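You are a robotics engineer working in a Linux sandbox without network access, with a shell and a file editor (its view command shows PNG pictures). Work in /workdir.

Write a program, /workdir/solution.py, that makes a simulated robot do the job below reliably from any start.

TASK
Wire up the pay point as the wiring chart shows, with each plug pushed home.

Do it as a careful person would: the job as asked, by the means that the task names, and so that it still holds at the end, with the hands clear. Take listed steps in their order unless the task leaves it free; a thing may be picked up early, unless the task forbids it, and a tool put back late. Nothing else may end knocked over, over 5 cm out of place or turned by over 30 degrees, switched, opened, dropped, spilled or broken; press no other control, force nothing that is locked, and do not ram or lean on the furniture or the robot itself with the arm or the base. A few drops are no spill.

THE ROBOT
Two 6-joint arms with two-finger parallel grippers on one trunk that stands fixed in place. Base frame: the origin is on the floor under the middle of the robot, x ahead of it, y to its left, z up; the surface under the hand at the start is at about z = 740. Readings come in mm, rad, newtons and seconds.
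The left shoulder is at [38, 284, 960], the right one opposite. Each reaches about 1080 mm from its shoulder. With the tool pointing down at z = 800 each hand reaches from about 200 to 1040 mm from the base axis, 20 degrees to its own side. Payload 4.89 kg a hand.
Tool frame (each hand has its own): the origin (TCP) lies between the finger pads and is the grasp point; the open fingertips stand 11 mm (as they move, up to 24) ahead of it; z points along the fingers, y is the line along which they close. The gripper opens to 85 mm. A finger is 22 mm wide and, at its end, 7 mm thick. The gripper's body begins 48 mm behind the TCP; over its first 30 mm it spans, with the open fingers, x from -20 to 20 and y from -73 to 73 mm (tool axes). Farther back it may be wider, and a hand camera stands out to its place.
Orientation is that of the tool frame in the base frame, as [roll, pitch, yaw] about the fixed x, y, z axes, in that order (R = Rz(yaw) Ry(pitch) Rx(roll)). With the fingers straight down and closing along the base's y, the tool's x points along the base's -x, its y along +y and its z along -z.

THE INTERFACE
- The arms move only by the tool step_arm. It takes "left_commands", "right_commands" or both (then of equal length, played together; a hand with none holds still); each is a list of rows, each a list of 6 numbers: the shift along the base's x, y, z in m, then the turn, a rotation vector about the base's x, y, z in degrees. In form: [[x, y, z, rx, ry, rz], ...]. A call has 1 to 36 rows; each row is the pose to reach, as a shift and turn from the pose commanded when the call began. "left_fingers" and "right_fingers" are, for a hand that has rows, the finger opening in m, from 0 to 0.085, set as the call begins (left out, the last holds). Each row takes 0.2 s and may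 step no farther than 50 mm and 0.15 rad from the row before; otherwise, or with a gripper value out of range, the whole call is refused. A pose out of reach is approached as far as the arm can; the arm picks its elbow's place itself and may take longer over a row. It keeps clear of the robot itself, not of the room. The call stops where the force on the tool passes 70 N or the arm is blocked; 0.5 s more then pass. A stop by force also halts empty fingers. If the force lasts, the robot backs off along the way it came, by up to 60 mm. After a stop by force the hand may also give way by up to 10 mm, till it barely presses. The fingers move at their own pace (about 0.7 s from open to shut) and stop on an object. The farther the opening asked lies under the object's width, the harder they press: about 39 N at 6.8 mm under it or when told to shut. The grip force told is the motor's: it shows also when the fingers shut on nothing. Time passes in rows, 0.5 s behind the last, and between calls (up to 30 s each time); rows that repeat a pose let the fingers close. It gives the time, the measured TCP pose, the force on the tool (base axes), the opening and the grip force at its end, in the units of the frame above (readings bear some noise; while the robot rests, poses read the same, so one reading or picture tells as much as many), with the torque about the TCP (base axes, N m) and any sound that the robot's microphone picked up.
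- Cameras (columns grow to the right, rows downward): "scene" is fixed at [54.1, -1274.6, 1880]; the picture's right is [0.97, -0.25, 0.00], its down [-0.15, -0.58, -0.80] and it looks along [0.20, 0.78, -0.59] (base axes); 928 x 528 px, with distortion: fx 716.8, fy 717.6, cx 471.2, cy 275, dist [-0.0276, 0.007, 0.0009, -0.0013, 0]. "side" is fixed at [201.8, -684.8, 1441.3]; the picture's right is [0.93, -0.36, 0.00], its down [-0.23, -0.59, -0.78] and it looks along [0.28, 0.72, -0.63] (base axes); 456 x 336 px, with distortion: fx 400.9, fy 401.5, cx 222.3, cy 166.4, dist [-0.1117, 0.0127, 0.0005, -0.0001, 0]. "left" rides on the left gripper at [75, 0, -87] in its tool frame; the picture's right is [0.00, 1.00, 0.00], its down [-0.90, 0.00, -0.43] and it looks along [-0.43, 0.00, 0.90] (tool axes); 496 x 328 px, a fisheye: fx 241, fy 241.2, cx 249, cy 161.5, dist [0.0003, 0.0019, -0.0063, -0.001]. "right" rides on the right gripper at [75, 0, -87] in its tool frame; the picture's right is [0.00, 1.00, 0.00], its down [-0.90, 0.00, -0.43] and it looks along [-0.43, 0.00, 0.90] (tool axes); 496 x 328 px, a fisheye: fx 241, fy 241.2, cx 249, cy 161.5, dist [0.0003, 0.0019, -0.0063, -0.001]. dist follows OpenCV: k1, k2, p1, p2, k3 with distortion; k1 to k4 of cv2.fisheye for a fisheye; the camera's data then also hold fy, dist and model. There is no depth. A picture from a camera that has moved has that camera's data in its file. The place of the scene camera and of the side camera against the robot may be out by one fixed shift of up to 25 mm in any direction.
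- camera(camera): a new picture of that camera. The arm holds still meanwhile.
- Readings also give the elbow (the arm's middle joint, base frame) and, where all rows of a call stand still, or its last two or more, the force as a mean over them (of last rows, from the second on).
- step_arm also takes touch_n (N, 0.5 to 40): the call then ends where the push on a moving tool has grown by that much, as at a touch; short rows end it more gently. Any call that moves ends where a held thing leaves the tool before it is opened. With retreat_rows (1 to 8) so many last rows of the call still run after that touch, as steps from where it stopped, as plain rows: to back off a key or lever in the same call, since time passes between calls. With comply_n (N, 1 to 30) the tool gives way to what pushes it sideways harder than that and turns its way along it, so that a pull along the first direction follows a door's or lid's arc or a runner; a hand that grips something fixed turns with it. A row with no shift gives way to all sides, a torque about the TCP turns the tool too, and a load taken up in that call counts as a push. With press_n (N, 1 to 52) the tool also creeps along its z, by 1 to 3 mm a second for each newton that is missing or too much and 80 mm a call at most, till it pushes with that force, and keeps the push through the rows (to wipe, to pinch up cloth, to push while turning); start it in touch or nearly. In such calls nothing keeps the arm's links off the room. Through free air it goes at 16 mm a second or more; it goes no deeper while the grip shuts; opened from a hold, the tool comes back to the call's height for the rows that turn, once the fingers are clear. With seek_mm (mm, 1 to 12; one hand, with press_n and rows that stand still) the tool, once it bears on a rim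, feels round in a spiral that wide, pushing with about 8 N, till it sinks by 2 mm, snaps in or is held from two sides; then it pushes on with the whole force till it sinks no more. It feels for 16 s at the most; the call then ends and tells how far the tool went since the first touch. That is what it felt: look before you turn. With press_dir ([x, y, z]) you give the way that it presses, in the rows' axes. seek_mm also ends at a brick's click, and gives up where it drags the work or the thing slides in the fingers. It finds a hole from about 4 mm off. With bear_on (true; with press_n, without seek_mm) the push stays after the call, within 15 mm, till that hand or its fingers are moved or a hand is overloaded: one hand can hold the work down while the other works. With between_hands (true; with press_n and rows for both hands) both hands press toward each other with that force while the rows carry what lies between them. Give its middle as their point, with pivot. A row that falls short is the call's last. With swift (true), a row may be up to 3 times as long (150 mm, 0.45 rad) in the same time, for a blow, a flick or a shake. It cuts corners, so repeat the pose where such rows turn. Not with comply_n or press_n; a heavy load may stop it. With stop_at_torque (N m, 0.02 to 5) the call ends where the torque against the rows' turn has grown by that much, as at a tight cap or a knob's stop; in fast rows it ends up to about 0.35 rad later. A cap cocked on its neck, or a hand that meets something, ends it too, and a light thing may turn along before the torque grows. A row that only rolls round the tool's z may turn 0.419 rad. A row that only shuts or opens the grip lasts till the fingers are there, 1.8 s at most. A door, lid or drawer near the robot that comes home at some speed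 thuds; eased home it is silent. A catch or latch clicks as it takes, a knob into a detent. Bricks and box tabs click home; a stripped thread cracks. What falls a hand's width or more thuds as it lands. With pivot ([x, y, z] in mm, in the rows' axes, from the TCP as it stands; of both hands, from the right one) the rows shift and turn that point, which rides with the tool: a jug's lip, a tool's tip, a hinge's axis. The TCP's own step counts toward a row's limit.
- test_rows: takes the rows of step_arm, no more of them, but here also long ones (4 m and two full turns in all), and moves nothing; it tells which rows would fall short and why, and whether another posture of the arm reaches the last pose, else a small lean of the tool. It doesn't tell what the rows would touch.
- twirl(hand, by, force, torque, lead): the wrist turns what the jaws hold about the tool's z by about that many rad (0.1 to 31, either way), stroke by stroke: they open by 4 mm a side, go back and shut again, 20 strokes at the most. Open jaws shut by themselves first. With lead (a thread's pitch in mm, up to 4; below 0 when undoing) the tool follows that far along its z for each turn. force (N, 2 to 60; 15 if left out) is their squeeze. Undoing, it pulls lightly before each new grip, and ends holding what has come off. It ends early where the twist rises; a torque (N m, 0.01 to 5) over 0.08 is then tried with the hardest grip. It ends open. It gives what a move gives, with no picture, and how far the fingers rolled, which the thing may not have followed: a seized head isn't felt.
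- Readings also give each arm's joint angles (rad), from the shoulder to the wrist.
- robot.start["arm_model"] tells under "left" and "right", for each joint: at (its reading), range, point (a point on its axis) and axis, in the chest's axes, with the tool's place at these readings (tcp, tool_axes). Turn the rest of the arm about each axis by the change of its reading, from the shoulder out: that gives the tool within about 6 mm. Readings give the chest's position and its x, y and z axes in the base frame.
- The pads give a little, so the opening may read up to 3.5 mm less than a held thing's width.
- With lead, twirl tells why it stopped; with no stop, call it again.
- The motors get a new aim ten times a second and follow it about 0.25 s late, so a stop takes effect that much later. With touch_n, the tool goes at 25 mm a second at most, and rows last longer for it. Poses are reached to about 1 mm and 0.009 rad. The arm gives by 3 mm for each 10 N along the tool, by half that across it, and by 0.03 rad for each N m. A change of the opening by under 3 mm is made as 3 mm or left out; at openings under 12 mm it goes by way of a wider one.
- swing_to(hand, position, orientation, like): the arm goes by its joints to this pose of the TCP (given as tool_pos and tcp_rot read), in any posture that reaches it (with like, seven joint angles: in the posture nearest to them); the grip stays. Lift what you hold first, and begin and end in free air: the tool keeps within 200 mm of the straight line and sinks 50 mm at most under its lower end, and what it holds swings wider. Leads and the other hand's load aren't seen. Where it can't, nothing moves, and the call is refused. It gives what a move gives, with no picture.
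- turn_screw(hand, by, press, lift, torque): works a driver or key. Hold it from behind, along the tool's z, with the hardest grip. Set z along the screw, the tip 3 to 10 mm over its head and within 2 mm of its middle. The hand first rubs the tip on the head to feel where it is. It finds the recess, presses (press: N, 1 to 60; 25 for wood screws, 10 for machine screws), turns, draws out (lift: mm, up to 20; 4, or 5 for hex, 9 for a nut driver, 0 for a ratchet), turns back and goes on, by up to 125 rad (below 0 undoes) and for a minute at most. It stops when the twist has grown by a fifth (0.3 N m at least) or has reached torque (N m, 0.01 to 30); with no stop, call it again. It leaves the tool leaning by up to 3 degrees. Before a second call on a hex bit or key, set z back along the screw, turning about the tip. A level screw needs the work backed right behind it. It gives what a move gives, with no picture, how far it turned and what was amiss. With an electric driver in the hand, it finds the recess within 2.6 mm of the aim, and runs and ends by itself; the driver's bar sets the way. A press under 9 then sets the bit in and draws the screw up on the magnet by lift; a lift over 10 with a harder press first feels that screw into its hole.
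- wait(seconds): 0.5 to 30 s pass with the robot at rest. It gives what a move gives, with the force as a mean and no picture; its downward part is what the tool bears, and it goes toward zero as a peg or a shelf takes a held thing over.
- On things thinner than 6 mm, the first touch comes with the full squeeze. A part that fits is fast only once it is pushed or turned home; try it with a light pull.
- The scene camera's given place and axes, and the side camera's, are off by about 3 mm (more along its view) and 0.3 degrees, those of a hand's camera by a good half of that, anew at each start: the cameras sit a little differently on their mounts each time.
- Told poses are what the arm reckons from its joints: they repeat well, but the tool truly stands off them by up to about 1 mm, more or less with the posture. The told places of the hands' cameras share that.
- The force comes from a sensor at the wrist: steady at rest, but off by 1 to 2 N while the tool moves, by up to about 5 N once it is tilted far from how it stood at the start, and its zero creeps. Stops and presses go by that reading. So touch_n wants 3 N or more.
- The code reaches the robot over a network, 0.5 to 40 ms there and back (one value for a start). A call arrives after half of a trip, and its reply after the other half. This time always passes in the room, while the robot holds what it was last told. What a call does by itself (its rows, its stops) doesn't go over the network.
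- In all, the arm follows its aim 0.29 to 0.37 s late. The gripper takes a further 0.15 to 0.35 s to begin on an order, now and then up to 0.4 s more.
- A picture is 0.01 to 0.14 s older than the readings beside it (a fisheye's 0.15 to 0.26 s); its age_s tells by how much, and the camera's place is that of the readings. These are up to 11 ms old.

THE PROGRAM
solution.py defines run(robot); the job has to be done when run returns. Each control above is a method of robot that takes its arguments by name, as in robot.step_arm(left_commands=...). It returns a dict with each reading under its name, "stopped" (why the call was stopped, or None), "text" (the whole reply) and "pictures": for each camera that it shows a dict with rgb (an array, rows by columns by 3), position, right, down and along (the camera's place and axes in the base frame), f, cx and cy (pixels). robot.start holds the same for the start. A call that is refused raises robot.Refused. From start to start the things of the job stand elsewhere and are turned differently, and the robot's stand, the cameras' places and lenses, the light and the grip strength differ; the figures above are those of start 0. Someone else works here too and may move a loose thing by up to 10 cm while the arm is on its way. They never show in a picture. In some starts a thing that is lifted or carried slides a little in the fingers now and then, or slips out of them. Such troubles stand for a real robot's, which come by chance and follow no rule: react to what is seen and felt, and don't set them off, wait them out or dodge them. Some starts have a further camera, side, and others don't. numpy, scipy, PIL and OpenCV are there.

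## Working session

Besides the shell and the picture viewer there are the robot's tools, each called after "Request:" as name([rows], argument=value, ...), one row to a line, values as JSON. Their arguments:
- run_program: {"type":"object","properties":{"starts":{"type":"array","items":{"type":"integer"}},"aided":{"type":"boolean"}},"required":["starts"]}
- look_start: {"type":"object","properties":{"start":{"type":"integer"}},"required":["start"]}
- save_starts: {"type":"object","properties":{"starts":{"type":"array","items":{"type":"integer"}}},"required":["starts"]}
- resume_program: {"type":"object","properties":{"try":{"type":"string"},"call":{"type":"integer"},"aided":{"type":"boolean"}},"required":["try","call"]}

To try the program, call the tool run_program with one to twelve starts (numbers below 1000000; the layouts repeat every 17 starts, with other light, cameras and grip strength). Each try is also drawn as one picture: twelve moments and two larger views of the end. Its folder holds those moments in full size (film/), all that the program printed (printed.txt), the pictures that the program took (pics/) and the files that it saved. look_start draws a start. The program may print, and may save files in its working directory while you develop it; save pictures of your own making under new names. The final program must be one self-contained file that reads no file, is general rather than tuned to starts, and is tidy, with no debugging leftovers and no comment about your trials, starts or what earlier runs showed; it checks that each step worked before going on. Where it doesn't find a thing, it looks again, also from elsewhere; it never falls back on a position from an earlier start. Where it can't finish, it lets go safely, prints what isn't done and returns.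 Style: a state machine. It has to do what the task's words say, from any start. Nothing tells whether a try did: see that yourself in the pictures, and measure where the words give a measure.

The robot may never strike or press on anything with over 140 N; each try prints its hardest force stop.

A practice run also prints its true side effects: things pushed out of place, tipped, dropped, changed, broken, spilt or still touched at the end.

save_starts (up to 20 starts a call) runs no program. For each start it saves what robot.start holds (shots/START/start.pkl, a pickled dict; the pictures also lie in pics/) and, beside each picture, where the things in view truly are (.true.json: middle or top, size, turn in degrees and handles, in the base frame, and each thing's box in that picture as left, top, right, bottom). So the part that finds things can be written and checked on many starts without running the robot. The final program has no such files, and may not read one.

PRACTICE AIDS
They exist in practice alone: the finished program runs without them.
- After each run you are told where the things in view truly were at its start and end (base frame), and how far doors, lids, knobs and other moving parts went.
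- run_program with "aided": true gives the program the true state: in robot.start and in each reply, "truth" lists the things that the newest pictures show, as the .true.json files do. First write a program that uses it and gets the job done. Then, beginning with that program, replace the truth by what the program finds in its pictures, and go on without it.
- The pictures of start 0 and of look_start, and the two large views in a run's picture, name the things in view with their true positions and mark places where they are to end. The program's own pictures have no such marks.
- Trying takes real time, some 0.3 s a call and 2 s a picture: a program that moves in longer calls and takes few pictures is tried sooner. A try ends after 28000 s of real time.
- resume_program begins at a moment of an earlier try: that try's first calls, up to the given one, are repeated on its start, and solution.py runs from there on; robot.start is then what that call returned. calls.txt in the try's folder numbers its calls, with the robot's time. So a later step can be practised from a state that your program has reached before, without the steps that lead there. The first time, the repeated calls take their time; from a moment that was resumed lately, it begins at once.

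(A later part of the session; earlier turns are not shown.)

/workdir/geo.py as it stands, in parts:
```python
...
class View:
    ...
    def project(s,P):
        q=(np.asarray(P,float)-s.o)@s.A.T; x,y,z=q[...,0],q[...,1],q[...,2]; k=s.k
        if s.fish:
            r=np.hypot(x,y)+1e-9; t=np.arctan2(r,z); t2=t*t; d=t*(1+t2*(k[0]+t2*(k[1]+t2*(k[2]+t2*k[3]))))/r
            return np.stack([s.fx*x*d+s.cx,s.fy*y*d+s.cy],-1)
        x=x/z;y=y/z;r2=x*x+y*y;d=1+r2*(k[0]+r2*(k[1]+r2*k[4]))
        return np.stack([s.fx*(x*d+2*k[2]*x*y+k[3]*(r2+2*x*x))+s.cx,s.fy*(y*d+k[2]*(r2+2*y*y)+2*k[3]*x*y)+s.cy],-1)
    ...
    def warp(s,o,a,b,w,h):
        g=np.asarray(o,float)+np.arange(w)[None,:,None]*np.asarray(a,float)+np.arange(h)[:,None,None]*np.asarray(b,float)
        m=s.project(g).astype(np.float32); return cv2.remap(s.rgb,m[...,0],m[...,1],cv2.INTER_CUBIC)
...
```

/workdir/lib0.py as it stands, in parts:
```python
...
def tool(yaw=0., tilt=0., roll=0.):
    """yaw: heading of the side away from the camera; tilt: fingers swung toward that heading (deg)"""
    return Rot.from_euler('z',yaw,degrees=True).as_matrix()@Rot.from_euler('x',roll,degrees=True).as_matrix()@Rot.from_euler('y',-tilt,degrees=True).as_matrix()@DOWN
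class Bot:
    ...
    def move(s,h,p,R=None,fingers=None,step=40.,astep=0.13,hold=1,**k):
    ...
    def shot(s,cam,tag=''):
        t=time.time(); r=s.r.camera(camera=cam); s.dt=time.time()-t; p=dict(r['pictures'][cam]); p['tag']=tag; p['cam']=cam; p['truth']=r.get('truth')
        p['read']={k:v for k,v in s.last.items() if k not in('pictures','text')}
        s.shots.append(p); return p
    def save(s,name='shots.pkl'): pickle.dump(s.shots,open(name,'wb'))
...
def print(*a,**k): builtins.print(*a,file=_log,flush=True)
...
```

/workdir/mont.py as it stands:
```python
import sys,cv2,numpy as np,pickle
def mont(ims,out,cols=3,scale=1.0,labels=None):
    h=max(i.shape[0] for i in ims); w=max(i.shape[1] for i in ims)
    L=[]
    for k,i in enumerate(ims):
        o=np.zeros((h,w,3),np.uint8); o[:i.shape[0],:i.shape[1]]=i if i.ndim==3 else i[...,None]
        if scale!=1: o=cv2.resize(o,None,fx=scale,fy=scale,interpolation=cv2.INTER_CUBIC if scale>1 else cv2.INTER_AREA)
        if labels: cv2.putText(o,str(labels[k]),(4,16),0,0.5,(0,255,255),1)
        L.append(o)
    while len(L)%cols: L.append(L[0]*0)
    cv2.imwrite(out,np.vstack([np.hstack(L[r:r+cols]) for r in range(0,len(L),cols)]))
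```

Request:
run_program(starts=[15,16], aided=true)

```text
start 15: the program ran to its end; ended at 13 s after 16 calls; force stops 0; side effects: none; picture: runs/010_start15/film.png
truly, at the start (base frame, mm): blue lead middle [342.0, -156.0, 742.0]; blue plug middle [391.0, -5.0, 746.0], turned -27.0 degrees; blue plug middle [434.0, -27.0, 746.0], turned -27.0 degrees; white lead middle [386.0, 297.0, 742.0]; white plug middle [427.0, 144.0, 746.0], turned -156.0 degrees; white plug middle [471.0, 163.0, 746.0], turned -156.0 degrees; red lead middle [228.0, -114.0, 688.0]; red plug middle [273.0, 22.0, 747.0], turned 154.0 degrees; red plug middle [312.0, -15.0, 747.0], turned 141.0 degrees; yellow lead middle [314.0, 275.0, 742.0]; yellow plug middle [333.0, 116.0, 747.0], turned -165.0 degrees; yellow plug middle [379.0, 129.0, 747.0], turned -165.0 degrees; wiring chart middle [826.0, -95.0, 873.0], turned -95.0 degrees
truly, at the end (base frame, mm): blue lead middle [342.0, -156.0, 742.0]; blue plug middle [391.0, -5.0, 746.0], turned -27.0 degrees; blue plug middle [434.0, -27.0, 746.0], turned -27.0 degrees; white lead middle [386.0, 297.0, 742.0]; white plug middle [427.0, 144.0, 746.0], turned -156.0 degrees; white plug middle [471.0, 163.0, 746.0], turned -156.0 degrees; red lead middle [228.0, -114.0, 688.0]; red plug middle [273.0, 22.0, 747.0], turned 154.0 degrees; red plug middle [312.0, -15.0, 747.0], turned 141.0 degrees; yellow lead middle [314.0, 275.0, 742.0]; yellow plug middle [333.0, 116.0, 747.0], turned -165.0 degrees; yellow plug middle [379.0, 129.0, 747.0], turned -165.0 degrees

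start 16: the program ran to its end; ended at 13 s after 16 calls; force stops 0; side effects: none; picture: runs/010_start16/film.png
truly, at the start (base frame, mm): blue lead middle [470.0, -353.0, 742.0]; blue plug middle [513.0, -201.0, 746.0], turned -24.0 degrees; blue plug middle [557.0, -220.0, 746.0], turned -24.0 degrees; white lead middle [506.0, 174.0, 743.0]; white plug middle [464.0, 38.0, 746.0], turned 147.0 degrees; white plug middle [504.0, 12.0, 746.0], turned 147.0 degrees; red lead middle [402.0, -222.0, 742.0]; red plug middle [420.0, -63.0, 747.0], turned -15.0 degrees; red plug middle [467.0, -75.0, 747.0], turned -15.0 degrees; yellow lead middle [482.0, 317.0, 742.0]; yellow plug middle [440.0, 163.0, 747.0], turned 173.0 degrees; yellow plug middle [488.0, 157.0, 747.0], turned 173.0 degrees; wiring chart middle [875.0, -84.0, 873.0], turned -91.0 degrees
truly, at the end (base frame, mm): blue lead middle [470.0, -353.0, 742.0]; blue plug middle [513.0, -201.0, 746.0], turned -24.0 degrees; blue plug middle [557.0, -220.0, 746.0], turned -24.0 degrees; white lead middle [506.0, 174.0, 743.0]; white plug middle [464.0, 38.0, 746.0], turned 147.0 degrees; white plug middle [504.0, 12.0, 746.0], turned 147.0 degrees; red lead middle [402.0, -222.0, 742.0]; red plug middle [420.0, -63.0, 747.0], turned -15.0 degrees; red plug middle [467.0, -75.0, 747.0], turned -15.0 degrees; yellow lead middle [482.0, 317.0, 742.0]; yellow plug middle [440.0, 163.0, 747.0], turned 173.0 degrees; yellow plug middle [488.0, 157.0, 747.0], turned 173.0 degrees
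```

```bash
cd /workdir; cat > data.py <<'EOF'
import pickle,glob,json,numpy as np
def survey(i):
    f=[g for g in sorted(glob.glob(f'runs/0*_start{i}/shots.pkl')) if g.split('/')[1][:3] in('008','009','010')][0]
    return {(s['tag'],s['cam']):s for s in pickle.load(open(f,'rb'))}
EOF
python3 -c "
from mont import *; from geo import *; from data import *
L=[]
for i in [1,7,9,12,13,15]:
    S=survey(i)
    a=View(S['top','left']).warp([660,520,746],[0,-1.2,0],[-1.2,0,0],433,400)
    b=View(S['top','right']).warp([660,0,746],[0,-1.2,0],[-1.2,0,0],433,400)
    L.append(np.hstack([a,b])[...,::-1])
mont(L,'v/a.png',2)
"
```

```text
(no output)
```

View /workdir/v/a.png

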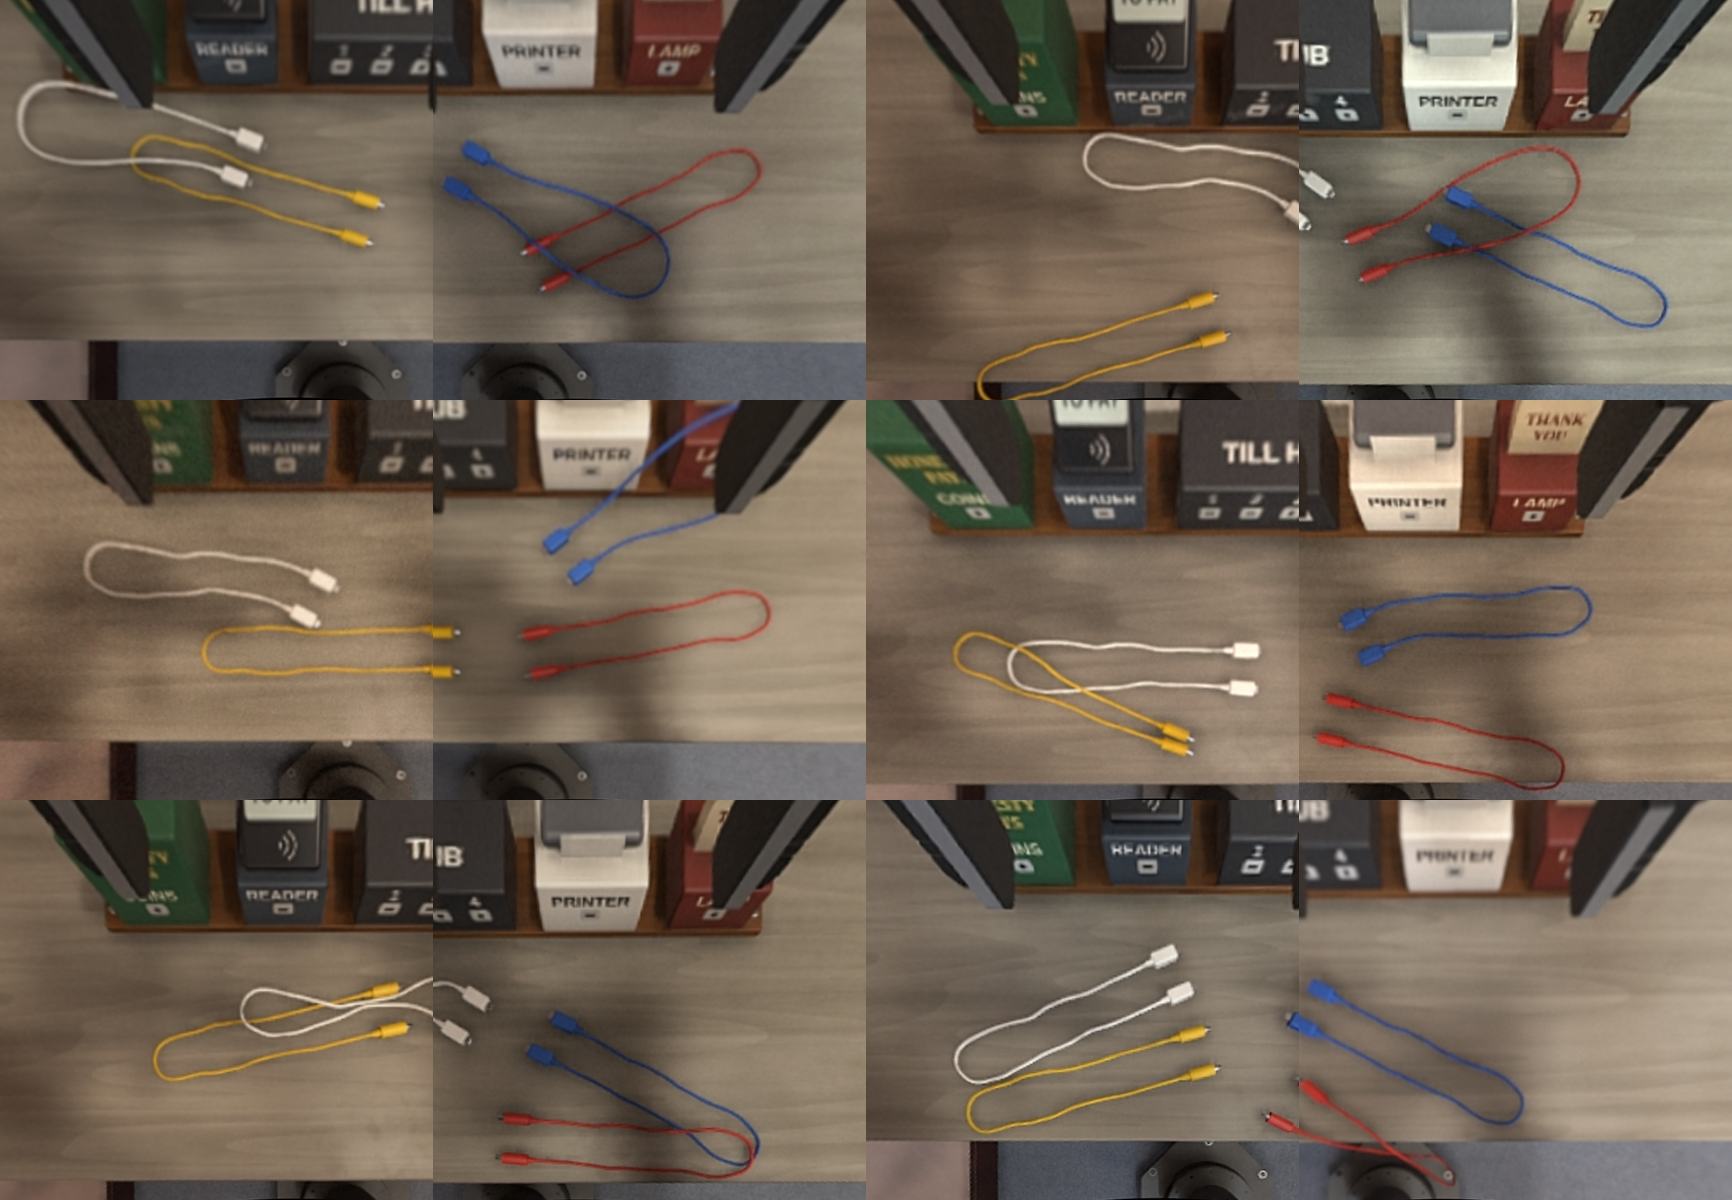

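```bash
cd /workdir; python3 -c "
from mont import *; from geo import *; from data import *
R={}
for i in range(17):
    S=survey(i)
    for key in [('top','left'),('top','right'),('front','left'),('front','right'),('front2','left'),('front3','right')]:
        s=S[key]; v=View(s); L=np.log(cv2.GaussianBlur(v.rgb.astype('f4'),(0,0),.7)+6)
        g=np.stack(np.meshgrid(np.arange(300,480,10),np.arange(-400,400,10),[740]),-1).reshape(-1,3); uv=v.project(g).round().astype(int); ok=(uv[:,0]>20)&(uv[:,0]<476)&(uv[:,1]>5)&(uv[:,1]<190); t=L[uv[ok,1],uv[ok,0]]
        f=lambda t:np.stack([t[...,0]-t[...,1],t[...,2]-t[...,1],t[...,1]],-1)
        ref=np.median(f(t),0); R.setdefault('ref',[]).append(ref); R.setdefault('table',[]).extend(f(t)-ref)
        for th in s['truth']:
            if 'plug' in th['name']:
                u=v.project(np.array(th['centre'])+[0,0,5]).round().astype(int)
                if 40<u[0]<456 and 5<u[1]<190: R.setdefault(th['name'],[]).append(f(L[u[1],u[0]])-ref)
for k,x in R.items(): print(k,len(x)); print(np.percentile(np.array(x),[3,25,50,75,97],axis=0).T.round(2))
"

```

```text
ref 102
[[ 0.06  0.09  0.12  0.13  0.17]
 [-0.22 -0.2  -0.17 -0.14 -0.12]
 [ 4.53  4.65  4.73  4.79  4.9 ]]
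table 90279
[[-0.12 -0.01  0.    0.01  0.12]
 [-0.05 -0.01  0.    0.01  0.3 ]
 [-0.5  -0.15  0.    0.1   0.32]]
blue plug 154
[[-0.63 -0.56 -0.52 -0.48 -0.4 ]
 [ 0.61  0.67  0.69  0.71  0.73]
 [-0.6  -0.34 -0.24 -0.16 -0.06]]
white plug 151
[[-0.11 -0.07 -0.05 -0.04 -0.01]
 [ 0.05  0.07  0.07  0.08  0.11]
 [ 0.38  0.61  0.66  0.7   0.79]]
red plug 94
[[ 0.53  0.84  0.9   0.97  1.07]
 [-0.05 -0.02 -0.    0.02  0.52]
 [-0.98 -0.78 -0.63 -0.5  -0.21]]
yellow plug 98
[[ 0.11  0.13  0.14  0.15  0.18]
 [-1.71 -1.45 -1.16 -0.98 -0.73]
 [ 0.12  0.34  0.39  0.46  0.53]]
```

```bash
cd /workdir; python3 -c "
from mont import *; from geo import *; from data import *
from scipy.spatial.transform import Rotation as Rot
L=[]
for i,c in [(2,'left'),(4,'right'),(9,'left')]:
    s=survey(i)['chart',c]; v=View(s); r=s['read']; R=Rot.from_euler('xyz',r[c+'_tcp_rot']).as_matrix(); p=np.array(r[c+'_tool_pos'])
    print(R.T@(v.o-p),(v.A@R).round(4).tolist())
    k=5; im=cv2.resize((255*(v.rgb[185:275,110:390,::-1]/255)**.6).astype('u1'),None,fx=k,fy=k,interpolation=cv2.INTER_CUBIC)
    for sg in (1,-1):
      for x in (-11,11):
        for y in (42.5,49.5):
          for z in (11,-26.5):
            u=v.project(p+R@[x,sg*y,z]); cv2.circle(im,(int((u[0]-110+.5)*k),int((u[1]-185+.5)*k)),2,(0,0,255),-1)
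    L.append(im)
mont(L,'v/a.png',1,0.8)
for i in range(17):
  for c in ('left','right'):
    s=survey(i)['chart',c]; v=View(s); r=s['read']; R=Rot.from_euler('xyz',r[c+'_tcp_rot']).as_matrix(); p=np.array(r[c+'_tool_pos']); print((R.T@(v.o-p)).round(1),end=' ')
"

```

```text
[ 74.00172295  -0.59329357 -87.53223979] [[0.001, 1.0, -0.0002], [-0.9028, 0.0008, -0.43], [-0.43, 0.0006, 0.9028]]
[ 74.56773809   0.60551437 -87.00043557] [[-0.0011, 1.0, -0.0], [-0.9029, -0.001, -0.4299], [-0.4299, -0.0005, 0.9029]]
[ 74.28532719  -0.97761022 -88.22286802] [[0.0004, 1.0, 0.0016], [-0.9018, 0.001, -0.4322], [-0.4322, -0.0013, 0.9018]]
[ 74.5  -0.8 -88.7] [ 74.9   0.9 -87.5] [ 73.4   0.2 -87.1] [ 75.1  -0.3 -87.7] [ 74.   -0.6 -87.5] [ 75.2  -0.2 -87.8] [ 74.    1.  -87.8] [ 74.7  -0.7 -87.2] [ 74.6   0.4 -88.5] [ 74.6   0.6 -87. ] [ 74.4  -1.2 -88.2] [ 74.6   0.5 -87.6] [ 73.7   1.  -87.3] [ 74.9  -0.7 -87.8] [ 73.9  -0.9 -87.3] [ 74.6   0.2 -88. ] [ 74.3  -0.5 -89. ] [ 74.5   0.9 -87.1] [ 74.3  -1.  -88.2] [ 74.6   0.5 -87.7] [ 73.8  -0.8 -87.3] [ 75.   -0.  -87.9] [ 73.9   0.6 -87.3] [ 75.1  -0.4 -87.6] [ 74.1   0.7 -87.3] [ 75.   -0.6 -87.4] [ 73.9   0.3 -86.8] [ 75.3  -0.7 -87.9] [ 74.3   0.7 -88.9] [ 74.5   0.3 -86.8] [ 73.4   0.2 -87.2] [ 75.1  -0.8 -87.8] [ 74.4  -0.5 -87.5] [ 75.1   0.5 -88.2] 
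```

View /workdir/v/a.png

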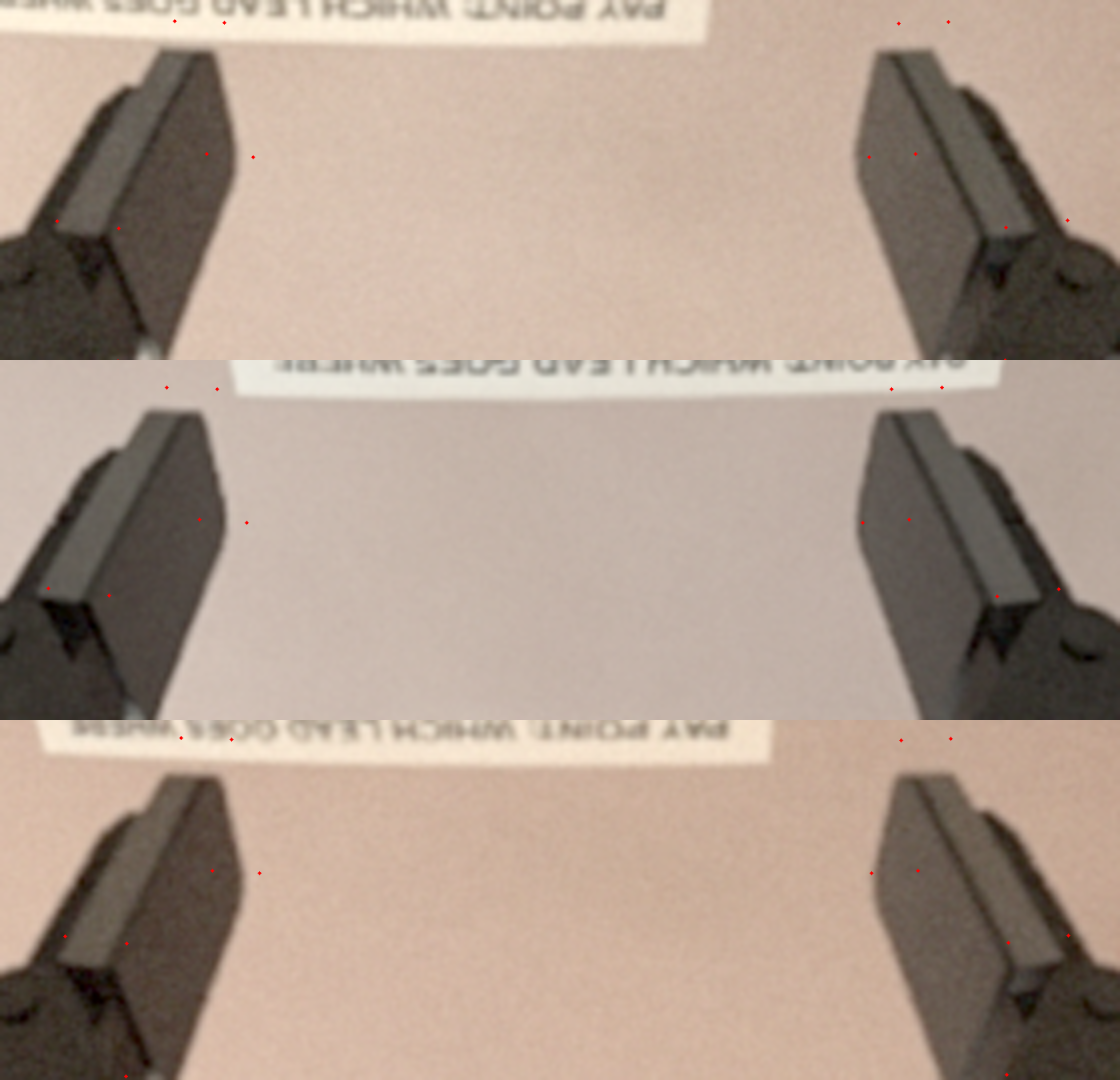

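```bash
cd /workdir; python3 -c "
from geo import *; from data import *
from scipy.spatial.transform import Rotation as Rot
for i in [0,3,9,12]:
  S=survey(i); st=pickle.load(open(f'shots/{i}/start.pkl','rb'))
  for c in ('left','right'):
    L=[dict(st['pictures'][c],read=st)]+[s for k,s in S.items() if k[1]==c]
    for s in L:
        v=View(s); r=s['read']; R=Rot.from_euler('xyz',r[c+'_tcp_rot']).as_matrix(); p=np.array(r[c+'_tool_pos']); print((R.T@(v.o-p)).round(1),end=' ')
    print()
S=pickle.load(open('runs/004_start0/shots.pkl','rb'))
for s in S[3:-1]:
        c='left';v=View(s); r=s['read']; R=Rot.from_euler('xyz',r[c+'_tcp_rot']).as_matrix(); p=np.array(r[c+'_tool_pos']); print((R.T@(v.o-p)).round(1),end=' ')
"

```

```text
[ 75.9  -0.7 -88.4] [ 76.1  -0.5 -88.4] [ 74.5  -0.8 -88.7] [ 75.2  -0.7 -88.8] [ 75.2  -0.5 -88.6] [ 74.7  -1.  -88.4] 
[ 75.    0.8 -87.5] [ 74.9   0.8 -87.4] [ 74.9   0.9 -87.5] [ 74.6   0.9 -87.5] [ 74.9   0.5 -87.6] [ 74.9   0.7 -87.7] 
[ 74.6   1.2 -88.4] [ 74.5   0.9 -88.9] [ 74.    1.  -87.8] [ 74.3   1.2 -88.1] [ 74.2   1.1 -88.2] [ 73.7   0.8 -88.2] 
[ 75.1  -0.9 -87.8] [ 74.8  -1.  -87.5] [ 74.7  -0.7 -87.2] [ 74.8  -1.1 -87.5] [ 75.1  -0.7 -87.3] [ 74.7  -1.  -87.5] 
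[ 75.2  -1.4 -88.4] [ 75.4  -1.  -88.4] [ 74.3  -1.  -88.2] [ 74.6  -0.9 -88.9] [ 74.7  -0.8 -88.7] [ 74.5  -1.1 -88.7] 
[ 75.4   0.7 -87.4] [ 75.6   0.7 -87.6] [ 74.6   0.5 -87.7] [ 75.1   0.9 -87.8] [ 75.1   0.7 -87.8] [ 75.4   0.5 -87.8] 
[ 74.5   0.3 -88.4] [ 74.5   0.4 -87.9] [ 74.1   0.7 -87.3] [ 74.3   0.4 -87.8] [ 74.    0.8 -87.9] [ 74.2   0.4 -87.9] 
[ 74.8  -0.7 -87.5] [ 75.2  -0.5 -87.7] [ 75.   -0.6 -87.4] [ 74.9  -0.4 -87.7] [ 74.9  -0.5 -87.3] [ 75.1  -0.5 -87.8] 
[ 74.2  -0.5 -88. ] [ 73.9  -0.6 -88.2] [ 74.   -0.7 -88.2] [ 74.3  -0.8 -88.1] [ 75.5  -0.7 -88.7] [ 75.4  -1.  -88.3] [ 75.5  -0.8 -88.2] [ 75.5  -0.5 -88.5] [ 75.6  -0.6 -88.7] [ 75.7  -0.3 -88.4] 
```

```bash
cd /workdir; cat > cal.py <<'EOF'
from geo import *; from data import *
from scipy.spatial.transform import Rotation as Rot
from scipy import ndimage as ndi
from scipy.optimize import least_squares
LENS_AXES=np.array([[0,1,0],[-0.9029,0,-0.4299],[-0.4299,0,0.9029]])
def toolview(s,t):
    return View(dict(s,position=t,right=LENS_AXES[0],down=LENS_AXES[1],along=LENS_AXES[2]))
def edges(zt=11,a=11,zc=8.3):
    P=[];N=[];I=[]
    for sg in (1,-1):
        for y in np.linspace(44,48,4): P.append([a,sg*y,zc]);N.append([0,0,1]);I.append(0)
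        for x in np.linspace(-6,6,7): P.append([x,sg*42.5,zt]);N.append([0,-sg,0]);I.append(1)
        for z in np.linspace(-20,4,7): P.append([-a,sg*42.5,z]);N.append([0,-sg,0]);I.append(2)
    return np.array(P,float),np.array(N,float),np.array(I)
def calib(s,**k):
    P,N,I=edges(**k); g=ndi.gaussian_filter(s['rgb'].astype(float).mean(2),0.7); t=np.array([75,0,-87.5])
    for it in range(3):
        v=toolview(s,t); u=v.project(P); n=v.project(P+N)-u; n/=np.linalg.norm(n,axis=1)[:,None]
        d=np.arange(-9,9.01,.25) if it==0 else np.arange(-4,4.01,.25); q=u[:,None]+d[None,:,None]*n[:,None]
        pr=ndi.map_coordinates(g,[q[...,1],q[...,0]],order=3); gr=np.gradient(pr,axis=1); w=np.clip(gr-0.6*gr.max(1,keepdims=True),0,None); off=(w*d).sum(1)/w.sum(1); hit=u+off[:,None]*n
        f=lambda t:((toolview(s,t).project(P)-hit)*n).sum(1)
        t=least_squares(f,t,loss='soft_l1',f_scale=.5).x
    r=f(t); return t,[r[I==j].mean() for j in range(3)],r.std()
if __name__=='__main__':
    T=[]
    for i in range(17):
        S=survey(i)
        for c in ('left','right'):
            t,r,sd=calib(S['chart',c]); T.append([*t,*r,sd])
    T=np.array(T); print(T.round(2)[:12]); print(T.mean(0).round(2),T.std(0).round(2))
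EOF
python3 cal.py
```

```text
[[ 7.453e+01  1.070e+00 -8.555e+01  1.000e-02 -4.200e-01  3.800e-01
   4.200e-01]
 [ 7.440e+01  2.150e+00 -8.844e+01  7.000e-02 -5.800e-01  4.900e-01
   5.000e-01]
 [ 7.489e+01 -2.200e-01 -8.705e+01  1.000e-01 -2.700e-01  2.900e-01
   4.100e-01]
 [ 7.376e+01 -1.400e-01 -8.612e+01  5.000e-02 -3.300e-01  3.000e-01
   3.200e-01]
 [ 7.619e+01  1.670e+00 -8.767e+01  3.000e-02 -3.400e-01  2.700e-01
   3.600e-01]
 [ 7.421e+01 -5.000e-01 -8.268e+01  8.000e-02 -3.000e-01  3.000e-01
   3.600e-01]
 [ 7.416e+01 -1.720e+00 -8.634e+01  5.000e-02 -4.800e-01  4.000e-01
   4.000e-01]
 [ 7.516e+01  9.100e-01 -8.715e+01  4.000e-02 -3.400e-01  2.800e-01
   3.000e-01]
 [ 7.569e+01 -6.000e-02 -8.664e+01  4.000e-02 -2.000e-01  1.800e-01
   3.100e-01]
 [ 7.490e+01  2.420e+00 -8.541e+01  7.000e-02 -4.500e-01  4.000e-01
   4.200e-01]
 [ 7.509e+01 -1.080e+00 -9.024e+01  4.000e-02 -3.800e-01  3.200e-01
   3.300e-01]
 [ 7.501e+01  5.000e-02 -8.553e+01 -2.000e-02 -2.200e-01  1.800e-01
   3.200e-01]]
[ 7.489e+01  4.200e-01 -8.648e+01  5.000e-02 -3.500e-01  3.100e-01
  3.600e-01] [0.89 1.02 2.3  0.03 0.09 0.07 0.06]
```

```bash
cd /workdir; cat > unit.py <<'EOF'
from cal import *
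def chroma(rgb,blur=.7):
    L=np.log(cv2.GaussianBlur(rgb.astype('f4'),(0,0),blur)+6); return np.stack([L[...,0]-L[...,1],L[...,2]-L[...,1],L[...,1]],-1)
def plank(views):
    pts=[]
    for v in views:
        im=v.warp([700,620,750],[0,-2,0],[-2,0,0],620,200); f=chroma(im); seen=im.max(2)>12
        ref=np.median(f[130:200][seen[130:200]],0); f-=ref
        m=(f[...,0]>.17)&(f[...,1]<-.15)&(f[...,2]<-.1)&(f[...,1]>-.9)
        m=cv2.morphologyEx(m.astype('u1'),cv2.MORPH_OPEN,np.ones((2,9),'u1'))>0
        e=m[:-1]&~m[1:]; r,c=np.nonzero(e); pts.append(np.c_[700-2*r-1,620-2*c])
    p=np.vstack(pts).astype(float); best=(0,)
    for a in np.radians(np.arange(-20,20.1,.25)):
        d=p@[np.cos(a),np.sin(a)]; h,e=np.histogram(d,np.arange(250,750,1.)); h=np.convolve(h,np.ones(5),'same')
        if h.max()>best[0]: best=(h.max(),a,e[h.argmax()]+.5)
    n,a,d=best; k=np.abs(p@[np.cos(a),np.sin(a)]-d)<4; s=p[k]@[-np.sin(a),np.cos(a)]
    return n,np.degrees(a),d,np.percentile(s,[0.5,99.5])
def tmpl(flat,res=.5):
    y,x=np.mgrid[-6.5:6.6:res,-8.5:8.6:res]
    sd=np.maximum(abs(x)-4.8,abs(y)-1.9) if flat else np.hypot(x,y)-2.9
    return (1/(1+np.exp(-sd/.55))).astype('f4')
def hole(v,P,flat,span=(12,8),res=.5):
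    w=int((span[0]+8.5)/res); h=int((span[1]+6.5)/res)
    im=v.warp(P+np.array([0,w*res,h*res]),[0,-res,0],[0,0,-res],2*w+1,2*h+1).astype('f4').mean(2)
    c=cv2.matchTemplate(im,tmpl(flat,res),cv2.TM_CCOEFF_NORMED); r,k=np.unravel_index(c[1:-1,1:-1].argmax(),c[1:-1,1:-1].shape); r+=1;k+=1
    sub=lambda a,b,d:.5*(a-d)/(a-2*b+d)
    dy=(k+sub(*c[r,k-1:k+2])-(c.shape[1]-1)/2)*res; dz=(r+sub(*c[r-1:r+2,k])-(c.shape[0]-1)/2)*res
    return P+[0,-dy,-dz],c[r,k]
def calview(s,t):
    r=s['read']; c=s['cam']; R=Rot.from_euler('xyz',r[c+'_tcp_rot']).as_matrix(); p=np.array(r[c+'_tool_pos']); A=LENS_AXES@R.T
    return View(dict(s,position=p+R@t,right=A[0],down=A[1],along=A[2]))
OFF=[315,180,66,22,-22,-66,-185,-320]; FLAT=[0,1,1,1,0,0,1,0]
if __name__=='__main__':
  np.set_printoptions(suppress=True,linewidth=200)
  for i in range(17):
    S=survey(i); n,a,d,s=plank([View(S['top',c]) for c in('left','right')]); print(i,n,a,d,s,s[1]-s[0],s.mean())
    x=d+6; y=s.mean()
    for mode in (0,1):
      out=[]
      for c in ('left','right'):
        t=calib(S['chart',c])[0]; V=[View(S[k,c]) if mode==0 else calview(S[k,c],t) for k in('front','front2','front3')]
        for j in (range(4) if c=='left' else range(4,8)):
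            P=np.array([x,y+OFF[j],784.]); H=[(v,*hole(v,P,FLAT[j],(25,10))) for v in V if abs(v.o[1]-P[1])<230]; H=[h for h in H if h[2]>.7]
            if len(H)<2 or np.ptp([h[0].o[1] for h in H])<60: out.append(np.full(3,np.nan)); continue
            out.append(tri([h[0] for h in H],[h[0].project(h[1]) for h in H])[0])
      out=np.array(out); print('   x',out[:,0].round(1),'z',(out[:,2]-780).round(1),'y',(out[:,1]-np.nanmean(out[2:6,1]-OFF[2:6])).round(1))
EOF
python3 unit.py 2>&1 | grep -v Warn | head -52
```

```text
0 597.0 -0.25 492.5 [-377.88399753  380.1775129 ] 758.0615104337296 1.14675768737456
   x [499.8 498.6 497.9 497.5 500.6 500.9 500.7   nan] z [ 2.4  2.8  2.8  3.   0.3 -0.  -0.2  nan] y [ 314.8  179.3   65.5   21.7  -21.6  -65.6 -184.7    nan]
   x [502.4 501.2 500.6 501.  499.5 499.9 500.3   nan] z [-0.2  0.4  0.6  0.3  1.6  1.2  0.9  nan] y [ 315.5  179.6   65.7   21.3  -21.7  -65.4 -184.3    nan]
1 628.0 0.0 543.5 [-329.7  369.7] 699.4000000000001 20.00000000000003
   x [  nan   nan 558.8 558.5   nan   nan   nan   nan] z [ nan  nan -2.1 -1.6  nan  nan  nan  nan] y [ nan  nan 66.5 21.5  nan  nan  nan  nan]
   x [  nan   nan 558.5 557.3   nan   nan   nan   nan] z [ nan  nan -4.3 -3.4  nan  nan  nan  nan] y [ nan  nan 66.4 21.6  nan  nan  nan  nan]
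2 627.0 0.0 497.5 [-386.    377.72] 763.72 -4.139999999999986
   x [503.8 502.9 502.9 501.9 498.  498.3 497.7   nan] z [0.6 1.5 1.8 2.6 4.7 4.2 4.1 nan] y [ 314.4  178.5   64.2   20.5  -20.3  -64.4 -184.     nan]
   x [502.7 501.7 501.9 502.2 501.7 502.1 501.6   nan] z [-1.1 -0.3 -0.2 -0.3  0.8  0.3  0.1  nan] y [ 316.4  180.2   65.6   21.   -21.2  -65.3 -185.     nan]
3 573.0 0.0 495.5 [-334.26  430.26] 764.52 48.0
   x [  nan 499.5 499.9 500.2   nan 500.1 500.2 500.6] z [nan 1.8 1.6 1.4 nan 2.2 2.  1.7] y [   nan  181.7   67.7   23.6    nan  -69.3 -188.1 -323. ]
   x [  nan 500.3 500.5 500.7   nan 501.  500.5 500.9] z [ nan  0.1 -0.  -0.2  nan  1.   1.2  0.9] y [   nan  180.    66.    21.9    nan  -65.9 -185.1 -320.3]
4 615.0 0.0 543.5 [-377.85  377.85] 755.6999999999999 -5.684341886080802e-14
   x [  nan 550.5 549.9 550.  549.7 549.5 549.7   nan] z [nan 2.5 2.5 2.5 1.5 1.5 1.5 nan] y [   nan  180.6   66.5   22.4  -22.4  -66.6 -185.8    nan]
   x [  nan 551.6 551.  551.  550.3 550.2 550.7   nan] z [ nan  0.6  0.7  0.7 -0.5 -0.5 -0.4  nan] y [   nan  179.5   65.4   21.3  -21.2  -65.5 -184.7    nan]
5 694.0 0.0 495.5 [-334.    429.05] 763.05 47.52499999999998
   x [  nan 502.2 502.1 502.1   nan 499.3 498.9 498.7] z [ nan -0.3 -0.3 -0.3  nan  3.3  3.2  3.1] y [   nan  180.    66.    21.9    nan  -65.8 -184.9 -319.6]
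   x [  nan 500.5 500.5 500.5   nan 501.1 501.  500.9] z [nan 1.1 0.9 0.9 nan 0.9 0.7 0.4] y [   nan  179.9   65.9   21.8    nan  -65.7 -185.1 -320.4]
6 707.0 0.0 497.5 [-384.91  380.91] 765.8200000000002 -1.9999999999999716
   x [  nan 501.6 501.9 501.6 498.  497.7 497.9   nan] z [nan 3.7 3.6 3.7 4.  4.3 4.1 nan] y [   nan  181.2   67.    23.   -22.9  -67.  -185.9    nan]
   x [  nan 500.7 500.7 500.4 501.3 501.  500.9   nan] z [nan 0.6 0.8 1.  1.2 1.4 1.4 nan] y [   nan  179.8   65.7   21.8  -21.6  -65.9 -185.     nan]
7 681.0 0.0 495.5 [-388.  378.] 766.0 -5.0
   x [  nan 499.7 499.5 498.9 495.8 495.7 495.5   nan] z [nan 5.3 5.7 6.1 2.8 2.8 3.1 nan] y [   nan  179.9   65.9   22.1  -21.9  -66.  -185.     nan]
   x [  nan 501.1 501.1 500.5 499.5 499.3 499.2   nan] z [nan 1.5 1.7 2.1 1.3 1.4 1.6 nan] y [   nan  180.1   66.1   22.2  -22.1  -66.1 -184.9    nan]
8 705.0 0.0 491.5 [-332.91  426.  ] 758.9100000000001 46.54499999999999
   x [  nan 499.8 499.8 499.9   nan 503.8 504.  504.3] z [ nan -0.1 -0.  -0.2  nan -0.3 -0.3 -0.3] y [   nan  179.3   65.3   21.1    nan  -64.4 -183.2 -318. ]
   x [  nan 500.5 500.2 500.3   nan 500.8 499.9 499.7] z [nan 0.5 0.5 0.4 nan 0.9 1.6 1.7] y [   nan  179.9   65.8   21.7    nan  -65.5 -184.8 -319.4]
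9 308.0 0.0 541.5 [-332.84  370.84] 703.6800000000001 19.00000000000003
   x [  nan 551.1 551.1 550.6   nan 550.8 550.    nan] z [ nan  4.4  4.9  5.3  nan -0.8 -0.1  nan] y [   nan  180.2   65.8   21.7    nan  -65.5 -184.6    nan]
   x [  nan 552.2 552.5 552.8   nan 550.1 549.6   nan] z [ nan  0.5  0.7  0.8  nan -0.7 -0.3  nan] y [   nan  180.5   66.    21.8    nan  -65.8 -184.9    nan]
10 588.0 0.0 545.5 [-486.1  282.1] 768.1999999999999 -102.00000000000006
   x [547.9 548.3   nan   nan 546.9 546.7 546.5   nan] z [4.9 4.5 nan nan 4.3 4.3 4.1 nan] y [ 315.2  180.     nan    nan  -22.   -66.  -184.8    nan]
   x [549.9 550.3   nan   nan 551.  550.7 550.3   nan] z [1.  0.5 nan nan 0.5 0.6 0.3 nan] y [ 315.7  180.7    nan    nan  -22.   -66.  -184.9    nan]
11 676.0 0.0 543.5 [-432.    327.23] 759.23 -52.38499999999999
   x [551.5 550.8 550.2   nan 549.3 549.2 549.8   nan] z [1.9 1.6 1.6 nan 2.6 2.6 2.1 nan] y [ 313.4  178.4   64.7    nan  -21.3  -65.4 -184.6    nan]
   x [551.3 550.4 549.9   nan 550.4 550.3 550.9   nan] z [ 0.9  0.9  0.9  nan  0.5  0.4 -0.   nan] y [ 314.3  179.    65.1    nan  -21.5  -65.6 -184.8    nan]
12 658.0 0.0 493.5 [-334.    429.39] 763.3900000000001 47.69500000000005
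   x [  nan 497.1 497.1 497.2   nan 499.5 500.1 500.5] z [ nan  4.8  4.8  4.6  nan  0.2 -0.3 -0.5] y [   nan  179.6   66.    22.     nan  -66.  -184.8 -319.8]
   x [  nan 499.7 500.1 500.3   nan 499.2 500.3 501.3] z [nan 1.  0.8 0.7 nan 2.  1.2 0.6] y [   nan  179.8   66.1   22.2    nan  -66.3 -184.9 -320.1]
13 389.0 0.0 499.5 [-384.12  384.12] 768.24 0.0
   x [  nan 500.3 500.5 501.5 499.1 498.9 498.9   nan] z [nan 5.8 5.8 5.  1.2 1.3 2.1 nan] y [   nan  180.9   66.8   22.5  -22.7  -66.6 -185.5    nan]
   x [  nan 500.1 500.  501.1 499.  498.9 498.9   nan] z [ nan  0.6  0.7 -0.2  0.7  0.8  1.5  nan] y [   nan  180.7   66.8   22.5  -22.8  -66.5 -185.3    nan]
14 644.0 0.0 493.5 [-432.    331.56] 763.56 -50.22000000000003
   x [499.  498.9 499.4   nan 501.4 501.4 501.7   nan] z [ 2.7  2.3  1.9  nan -0.3 -0.3 -0.6  nan] y [ 317.3  181.7   66.9    nan  -22.4  -66.5 -185.5    nan]
   x [500.  500.  500.1   nan 499.6 499.6 500.2   nan] z [ 0.2 -0.3 -0.5  nan  0.7  0.7  0.2  nan] y [ 315.3  180.    65.5    nan  -21.8  -65.8 -184.7    nan]
15 417.0 0.0 541.5 [-374.83  332.83] 707.6599999999999 -21.00000000000003
   x [  nan 551.  551.3   nan 552.  551.8 552.    nan] z [ nan  2.9  2.5  nan -2.  -1.7 -1.3  nan] y [   nan  196.2   37.8    nan   -7.9  -51.9 -170.8    nan]
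   x [  nan 550.5 580.8   nan 500.4 550.  550.4   nan] z [  nan   0.7 -16.3   nan  27.1  -0.2   0.2   nan] y [   nan  210.6   48.6    nan  -34.8  -35.8 -154.8    nan]
16 609.0 0.0 593.5 [-429.88  325.88] 755.7599999999999 -52.00000000000006
   x [599.5 599.8 600.2   nan 603.4 602.7 602.1   nan] z [ 2.7  2.8  3.1  nan -0.2  0.   0.1  nan] y [ 314.3  179.2   64.9    nan  -21.4  -65.6 -184.4    nan]
   x [600.2 600.6 601.2   nan 601.3 600.8 600.6   nan] z [-0.2 -0.1 -0.   nan  0.6  0.7  0.6  nan] y [ 315.8  180.6   66.1    nan  -21.9  -66.1 -185.1    nan]
```

```bash
cd /workdir; cat > e5.py <<'EOF'
def run(robot):
    b=Bot(robot)
    b.move('right',[400,-420,1050],tool(0,0))
    b.move('left',[400,200,950],tool(0,0))
    for rows in ([[0,0,-.1,0,0,0]],[[0,0,0,0,0,60],[0,0,0,0,0,120],[0,0,0,0,0,170],[0,0,0,0,0,0]],[[-.25,.2,-.15,0,0,0],[0,0,0,0,0,0]],[[0,0,0,0,0,-100],[0,0,0,0,0,-190],[0,0,0,0,0,-240]],[[0,-.6,0,0,0,0]],[[0,-.45,0,0,0,0]]):
        t=time.time(); r=robot.test_rows(left_commands=rows); print({k:v for k,v in r.items() if k!='truth'},time.time()-t)
    b.move('right',[400,-560,1000],tool(60,30)); b.move('right',[470,-520,900],tool(80,35)); b.shot('right','side')
    b.move('right',[520,-520,900],tool(80,35)); b.shot('right','side')
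    b.move('right',[400,-420,1050],tool(0,0))
    b.save()
EOF
cat lib0.py e5.py > solution.py
```

```text
(no output)
```

Request:
run_program(starts=[2], aided=true)

```text
start 2: the program ran to its end; ended at 13 s after 14 calls; force stops 0; side effects: none; picture: runs/011_start2/film.png
truly, at the start (base frame, mm): blue lead middle [374.0, -139.0, 742.0]; blue plug middle [345.0, 19.0, 746.0], turned -8.0 degrees; blue plug middle [392.0, 13.0, 746.0], turned -8.0 degrees; white lead middle [395.0, 273.0, 742.0]; white plug middle [349.0, 121.0, 746.0], turned 172.0 degrees; white plug middle [396.0, 114.0, 746.0], turned 172.0 degrees; red lead middle [315.0, -299.0, 742.0]; red plug middle [268.0, -146.0, 747.0], turned 9.0 degrees; red plug middle [315.0, -139.0, 747.0], turned 9.0 degrees; yellow lead middle [260.0, 211.0, 742.0]; yellow plug middle [242.0, 52.0, 747.0], turned -178.0 degrees; yellow plug middle [290.0, 54.0, 747.0], turned -178.0 degrees; wiring chart middle [769.0, 6.0, 873.0], turned -95.0 degrees
truly, at the end (base frame, mm): blue lead middle [374.0, -139.0, 742.0]; blue plug middle [345.0, 19.0, 746.0], turned -8.0 degrees; blue plug middle [392.0, 13.0, 746.0], turned -8.0 degrees; white lead middle [395.0, 273.0, 742.0]; white plug middle [349.0, 121.0, 746.0], turned 172.0 degrees; white plug middle [396.0, 114.0, 746.0], turned 172.0 degrees; red lead middle [315.0, -299.0, 742.0]; red plug middle [268.0, -146.0, 747.0], turned 9.0 degrees; red plug middle [315.0, -139.0, 747.0], turned 9.0 degrees; yellow lead middle [260.0, 211.0, 742.0]; yellow plug middle [242.0, 52.0, 747.0], turned -178.0 degrees; yellow plug middle [290.0, 54.0, 747.0], turned -178.0 degrees; wiring chart middle [769.0, 6.0, 873.0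], turned -95.0 degrees
```

```bash
cd /workdir; d=$(ls -d runs/* | tail -1); cat $d/log.txt | cut -c1-700; python3 -c "
from mont import *; from geo import *
S=pickle.load(open('$d/shots.pkl','rb'))
def grid(im,u0,v0,su,sv,st=20):
    im=im[...,::-1].copy()
    for k in range(-1000,1000,st):
        x=int(round((k-u0)/su)); y=int(round((k-v0)/sv))
        if 0<=x<im.shape[1]: cv2.line(im,(x,0),(x,2000),(0,255,255)); cv2.putText(im,str(k),(x-10,18),0,.35,(0,255,255))
        if 0<=y<im.shape[0]: cv2.line(im,(0,y),(2000,y),(0,255,255)); cv2.putText(im,str(k),(8,y+4),0,.35,(0,255,255))
    return im
L=[grid(View(s).warp([460,y,930],[.4,0,0],[0,0,-.4],400,500),-40,190,.4,-.4) for s,y in [(S[0],-352),(S[1],-352),(S[1],-240)]]
mont(L,'v/a.png',3)"
```

```text
{'stopped': None, 'text': 'every row is in reach', 'every row is in reach': '', 'pictures': {}} 0.046161651611328125
{'stopped': None, 'text': 'left hand would fall short: row 3 (row 3: joint 6 at its end (1 is at the shoulder); short by 1.0 mm and 0.14 rad; another posture of the arm reaches the last pose)', 'left hand would fall short': 'row 3 (row 3: joint 6 at its end (1 is at the shoulder); short by 1.0 mm and 0.14 rad; another posture of the arm reaches the last pose)', 'pictures': {}} 0.08014607429504395
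{'stopped': None, 'text': "left hand would fall short: row 1, 2 (row 1: the arm would meet the robot's body; short by 158.0 mm and 0.0 rad; another posture of the arm reaches the last pose)", 'left hand would fall short': "row 1, 2 (row 1: the arm would meet the robot's body; short by 158.0 mm and 0.0 rad; another posture of the arm reaches the last pose)", 'pictures': {}} 0.09162664413452148
{'stopped': None, 'text': 'left hand would fall short: row 3 (row 3: joint 6 at its end (1 is at the shoulder); short by 2.0 mm and 0.89 rad; another posture of the arm reaches the last pose)', 'left hand would fall short': 'row 3 (row 3: joint 6 at its end (1 is at the shoulder); short by 2.0 mm and 0.89 rad; another posture of the arm reaches the last pose)', 'pictures': {}} 0.07518148422241211
{'stopped': None, 'text': 'left hand would fall short: row 1 (row 1: the arm would meet the other arm; short by 89.0 mm and 0.0 rad; no clear posture reaches the last pose from here; it does with the tool turned by [-0.524, 0.0, 0.0] rad about the base axes)', 'left hand would fall short': 'row 1 (row 1: the arm would meet the other arm; short by 89.0 mm and 0.0 rad; no clear posture reaches the last pose from here; it does with the tool turned by [-0.524, 0.0, 0.0] rad about the base axes)', 'pictures': {}} 0.08139538764953613
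{'stopped': None, 'text': 'every row is in reach', 'every row is in reach': '', 'pictures': {}} 0.048708200454711914
```

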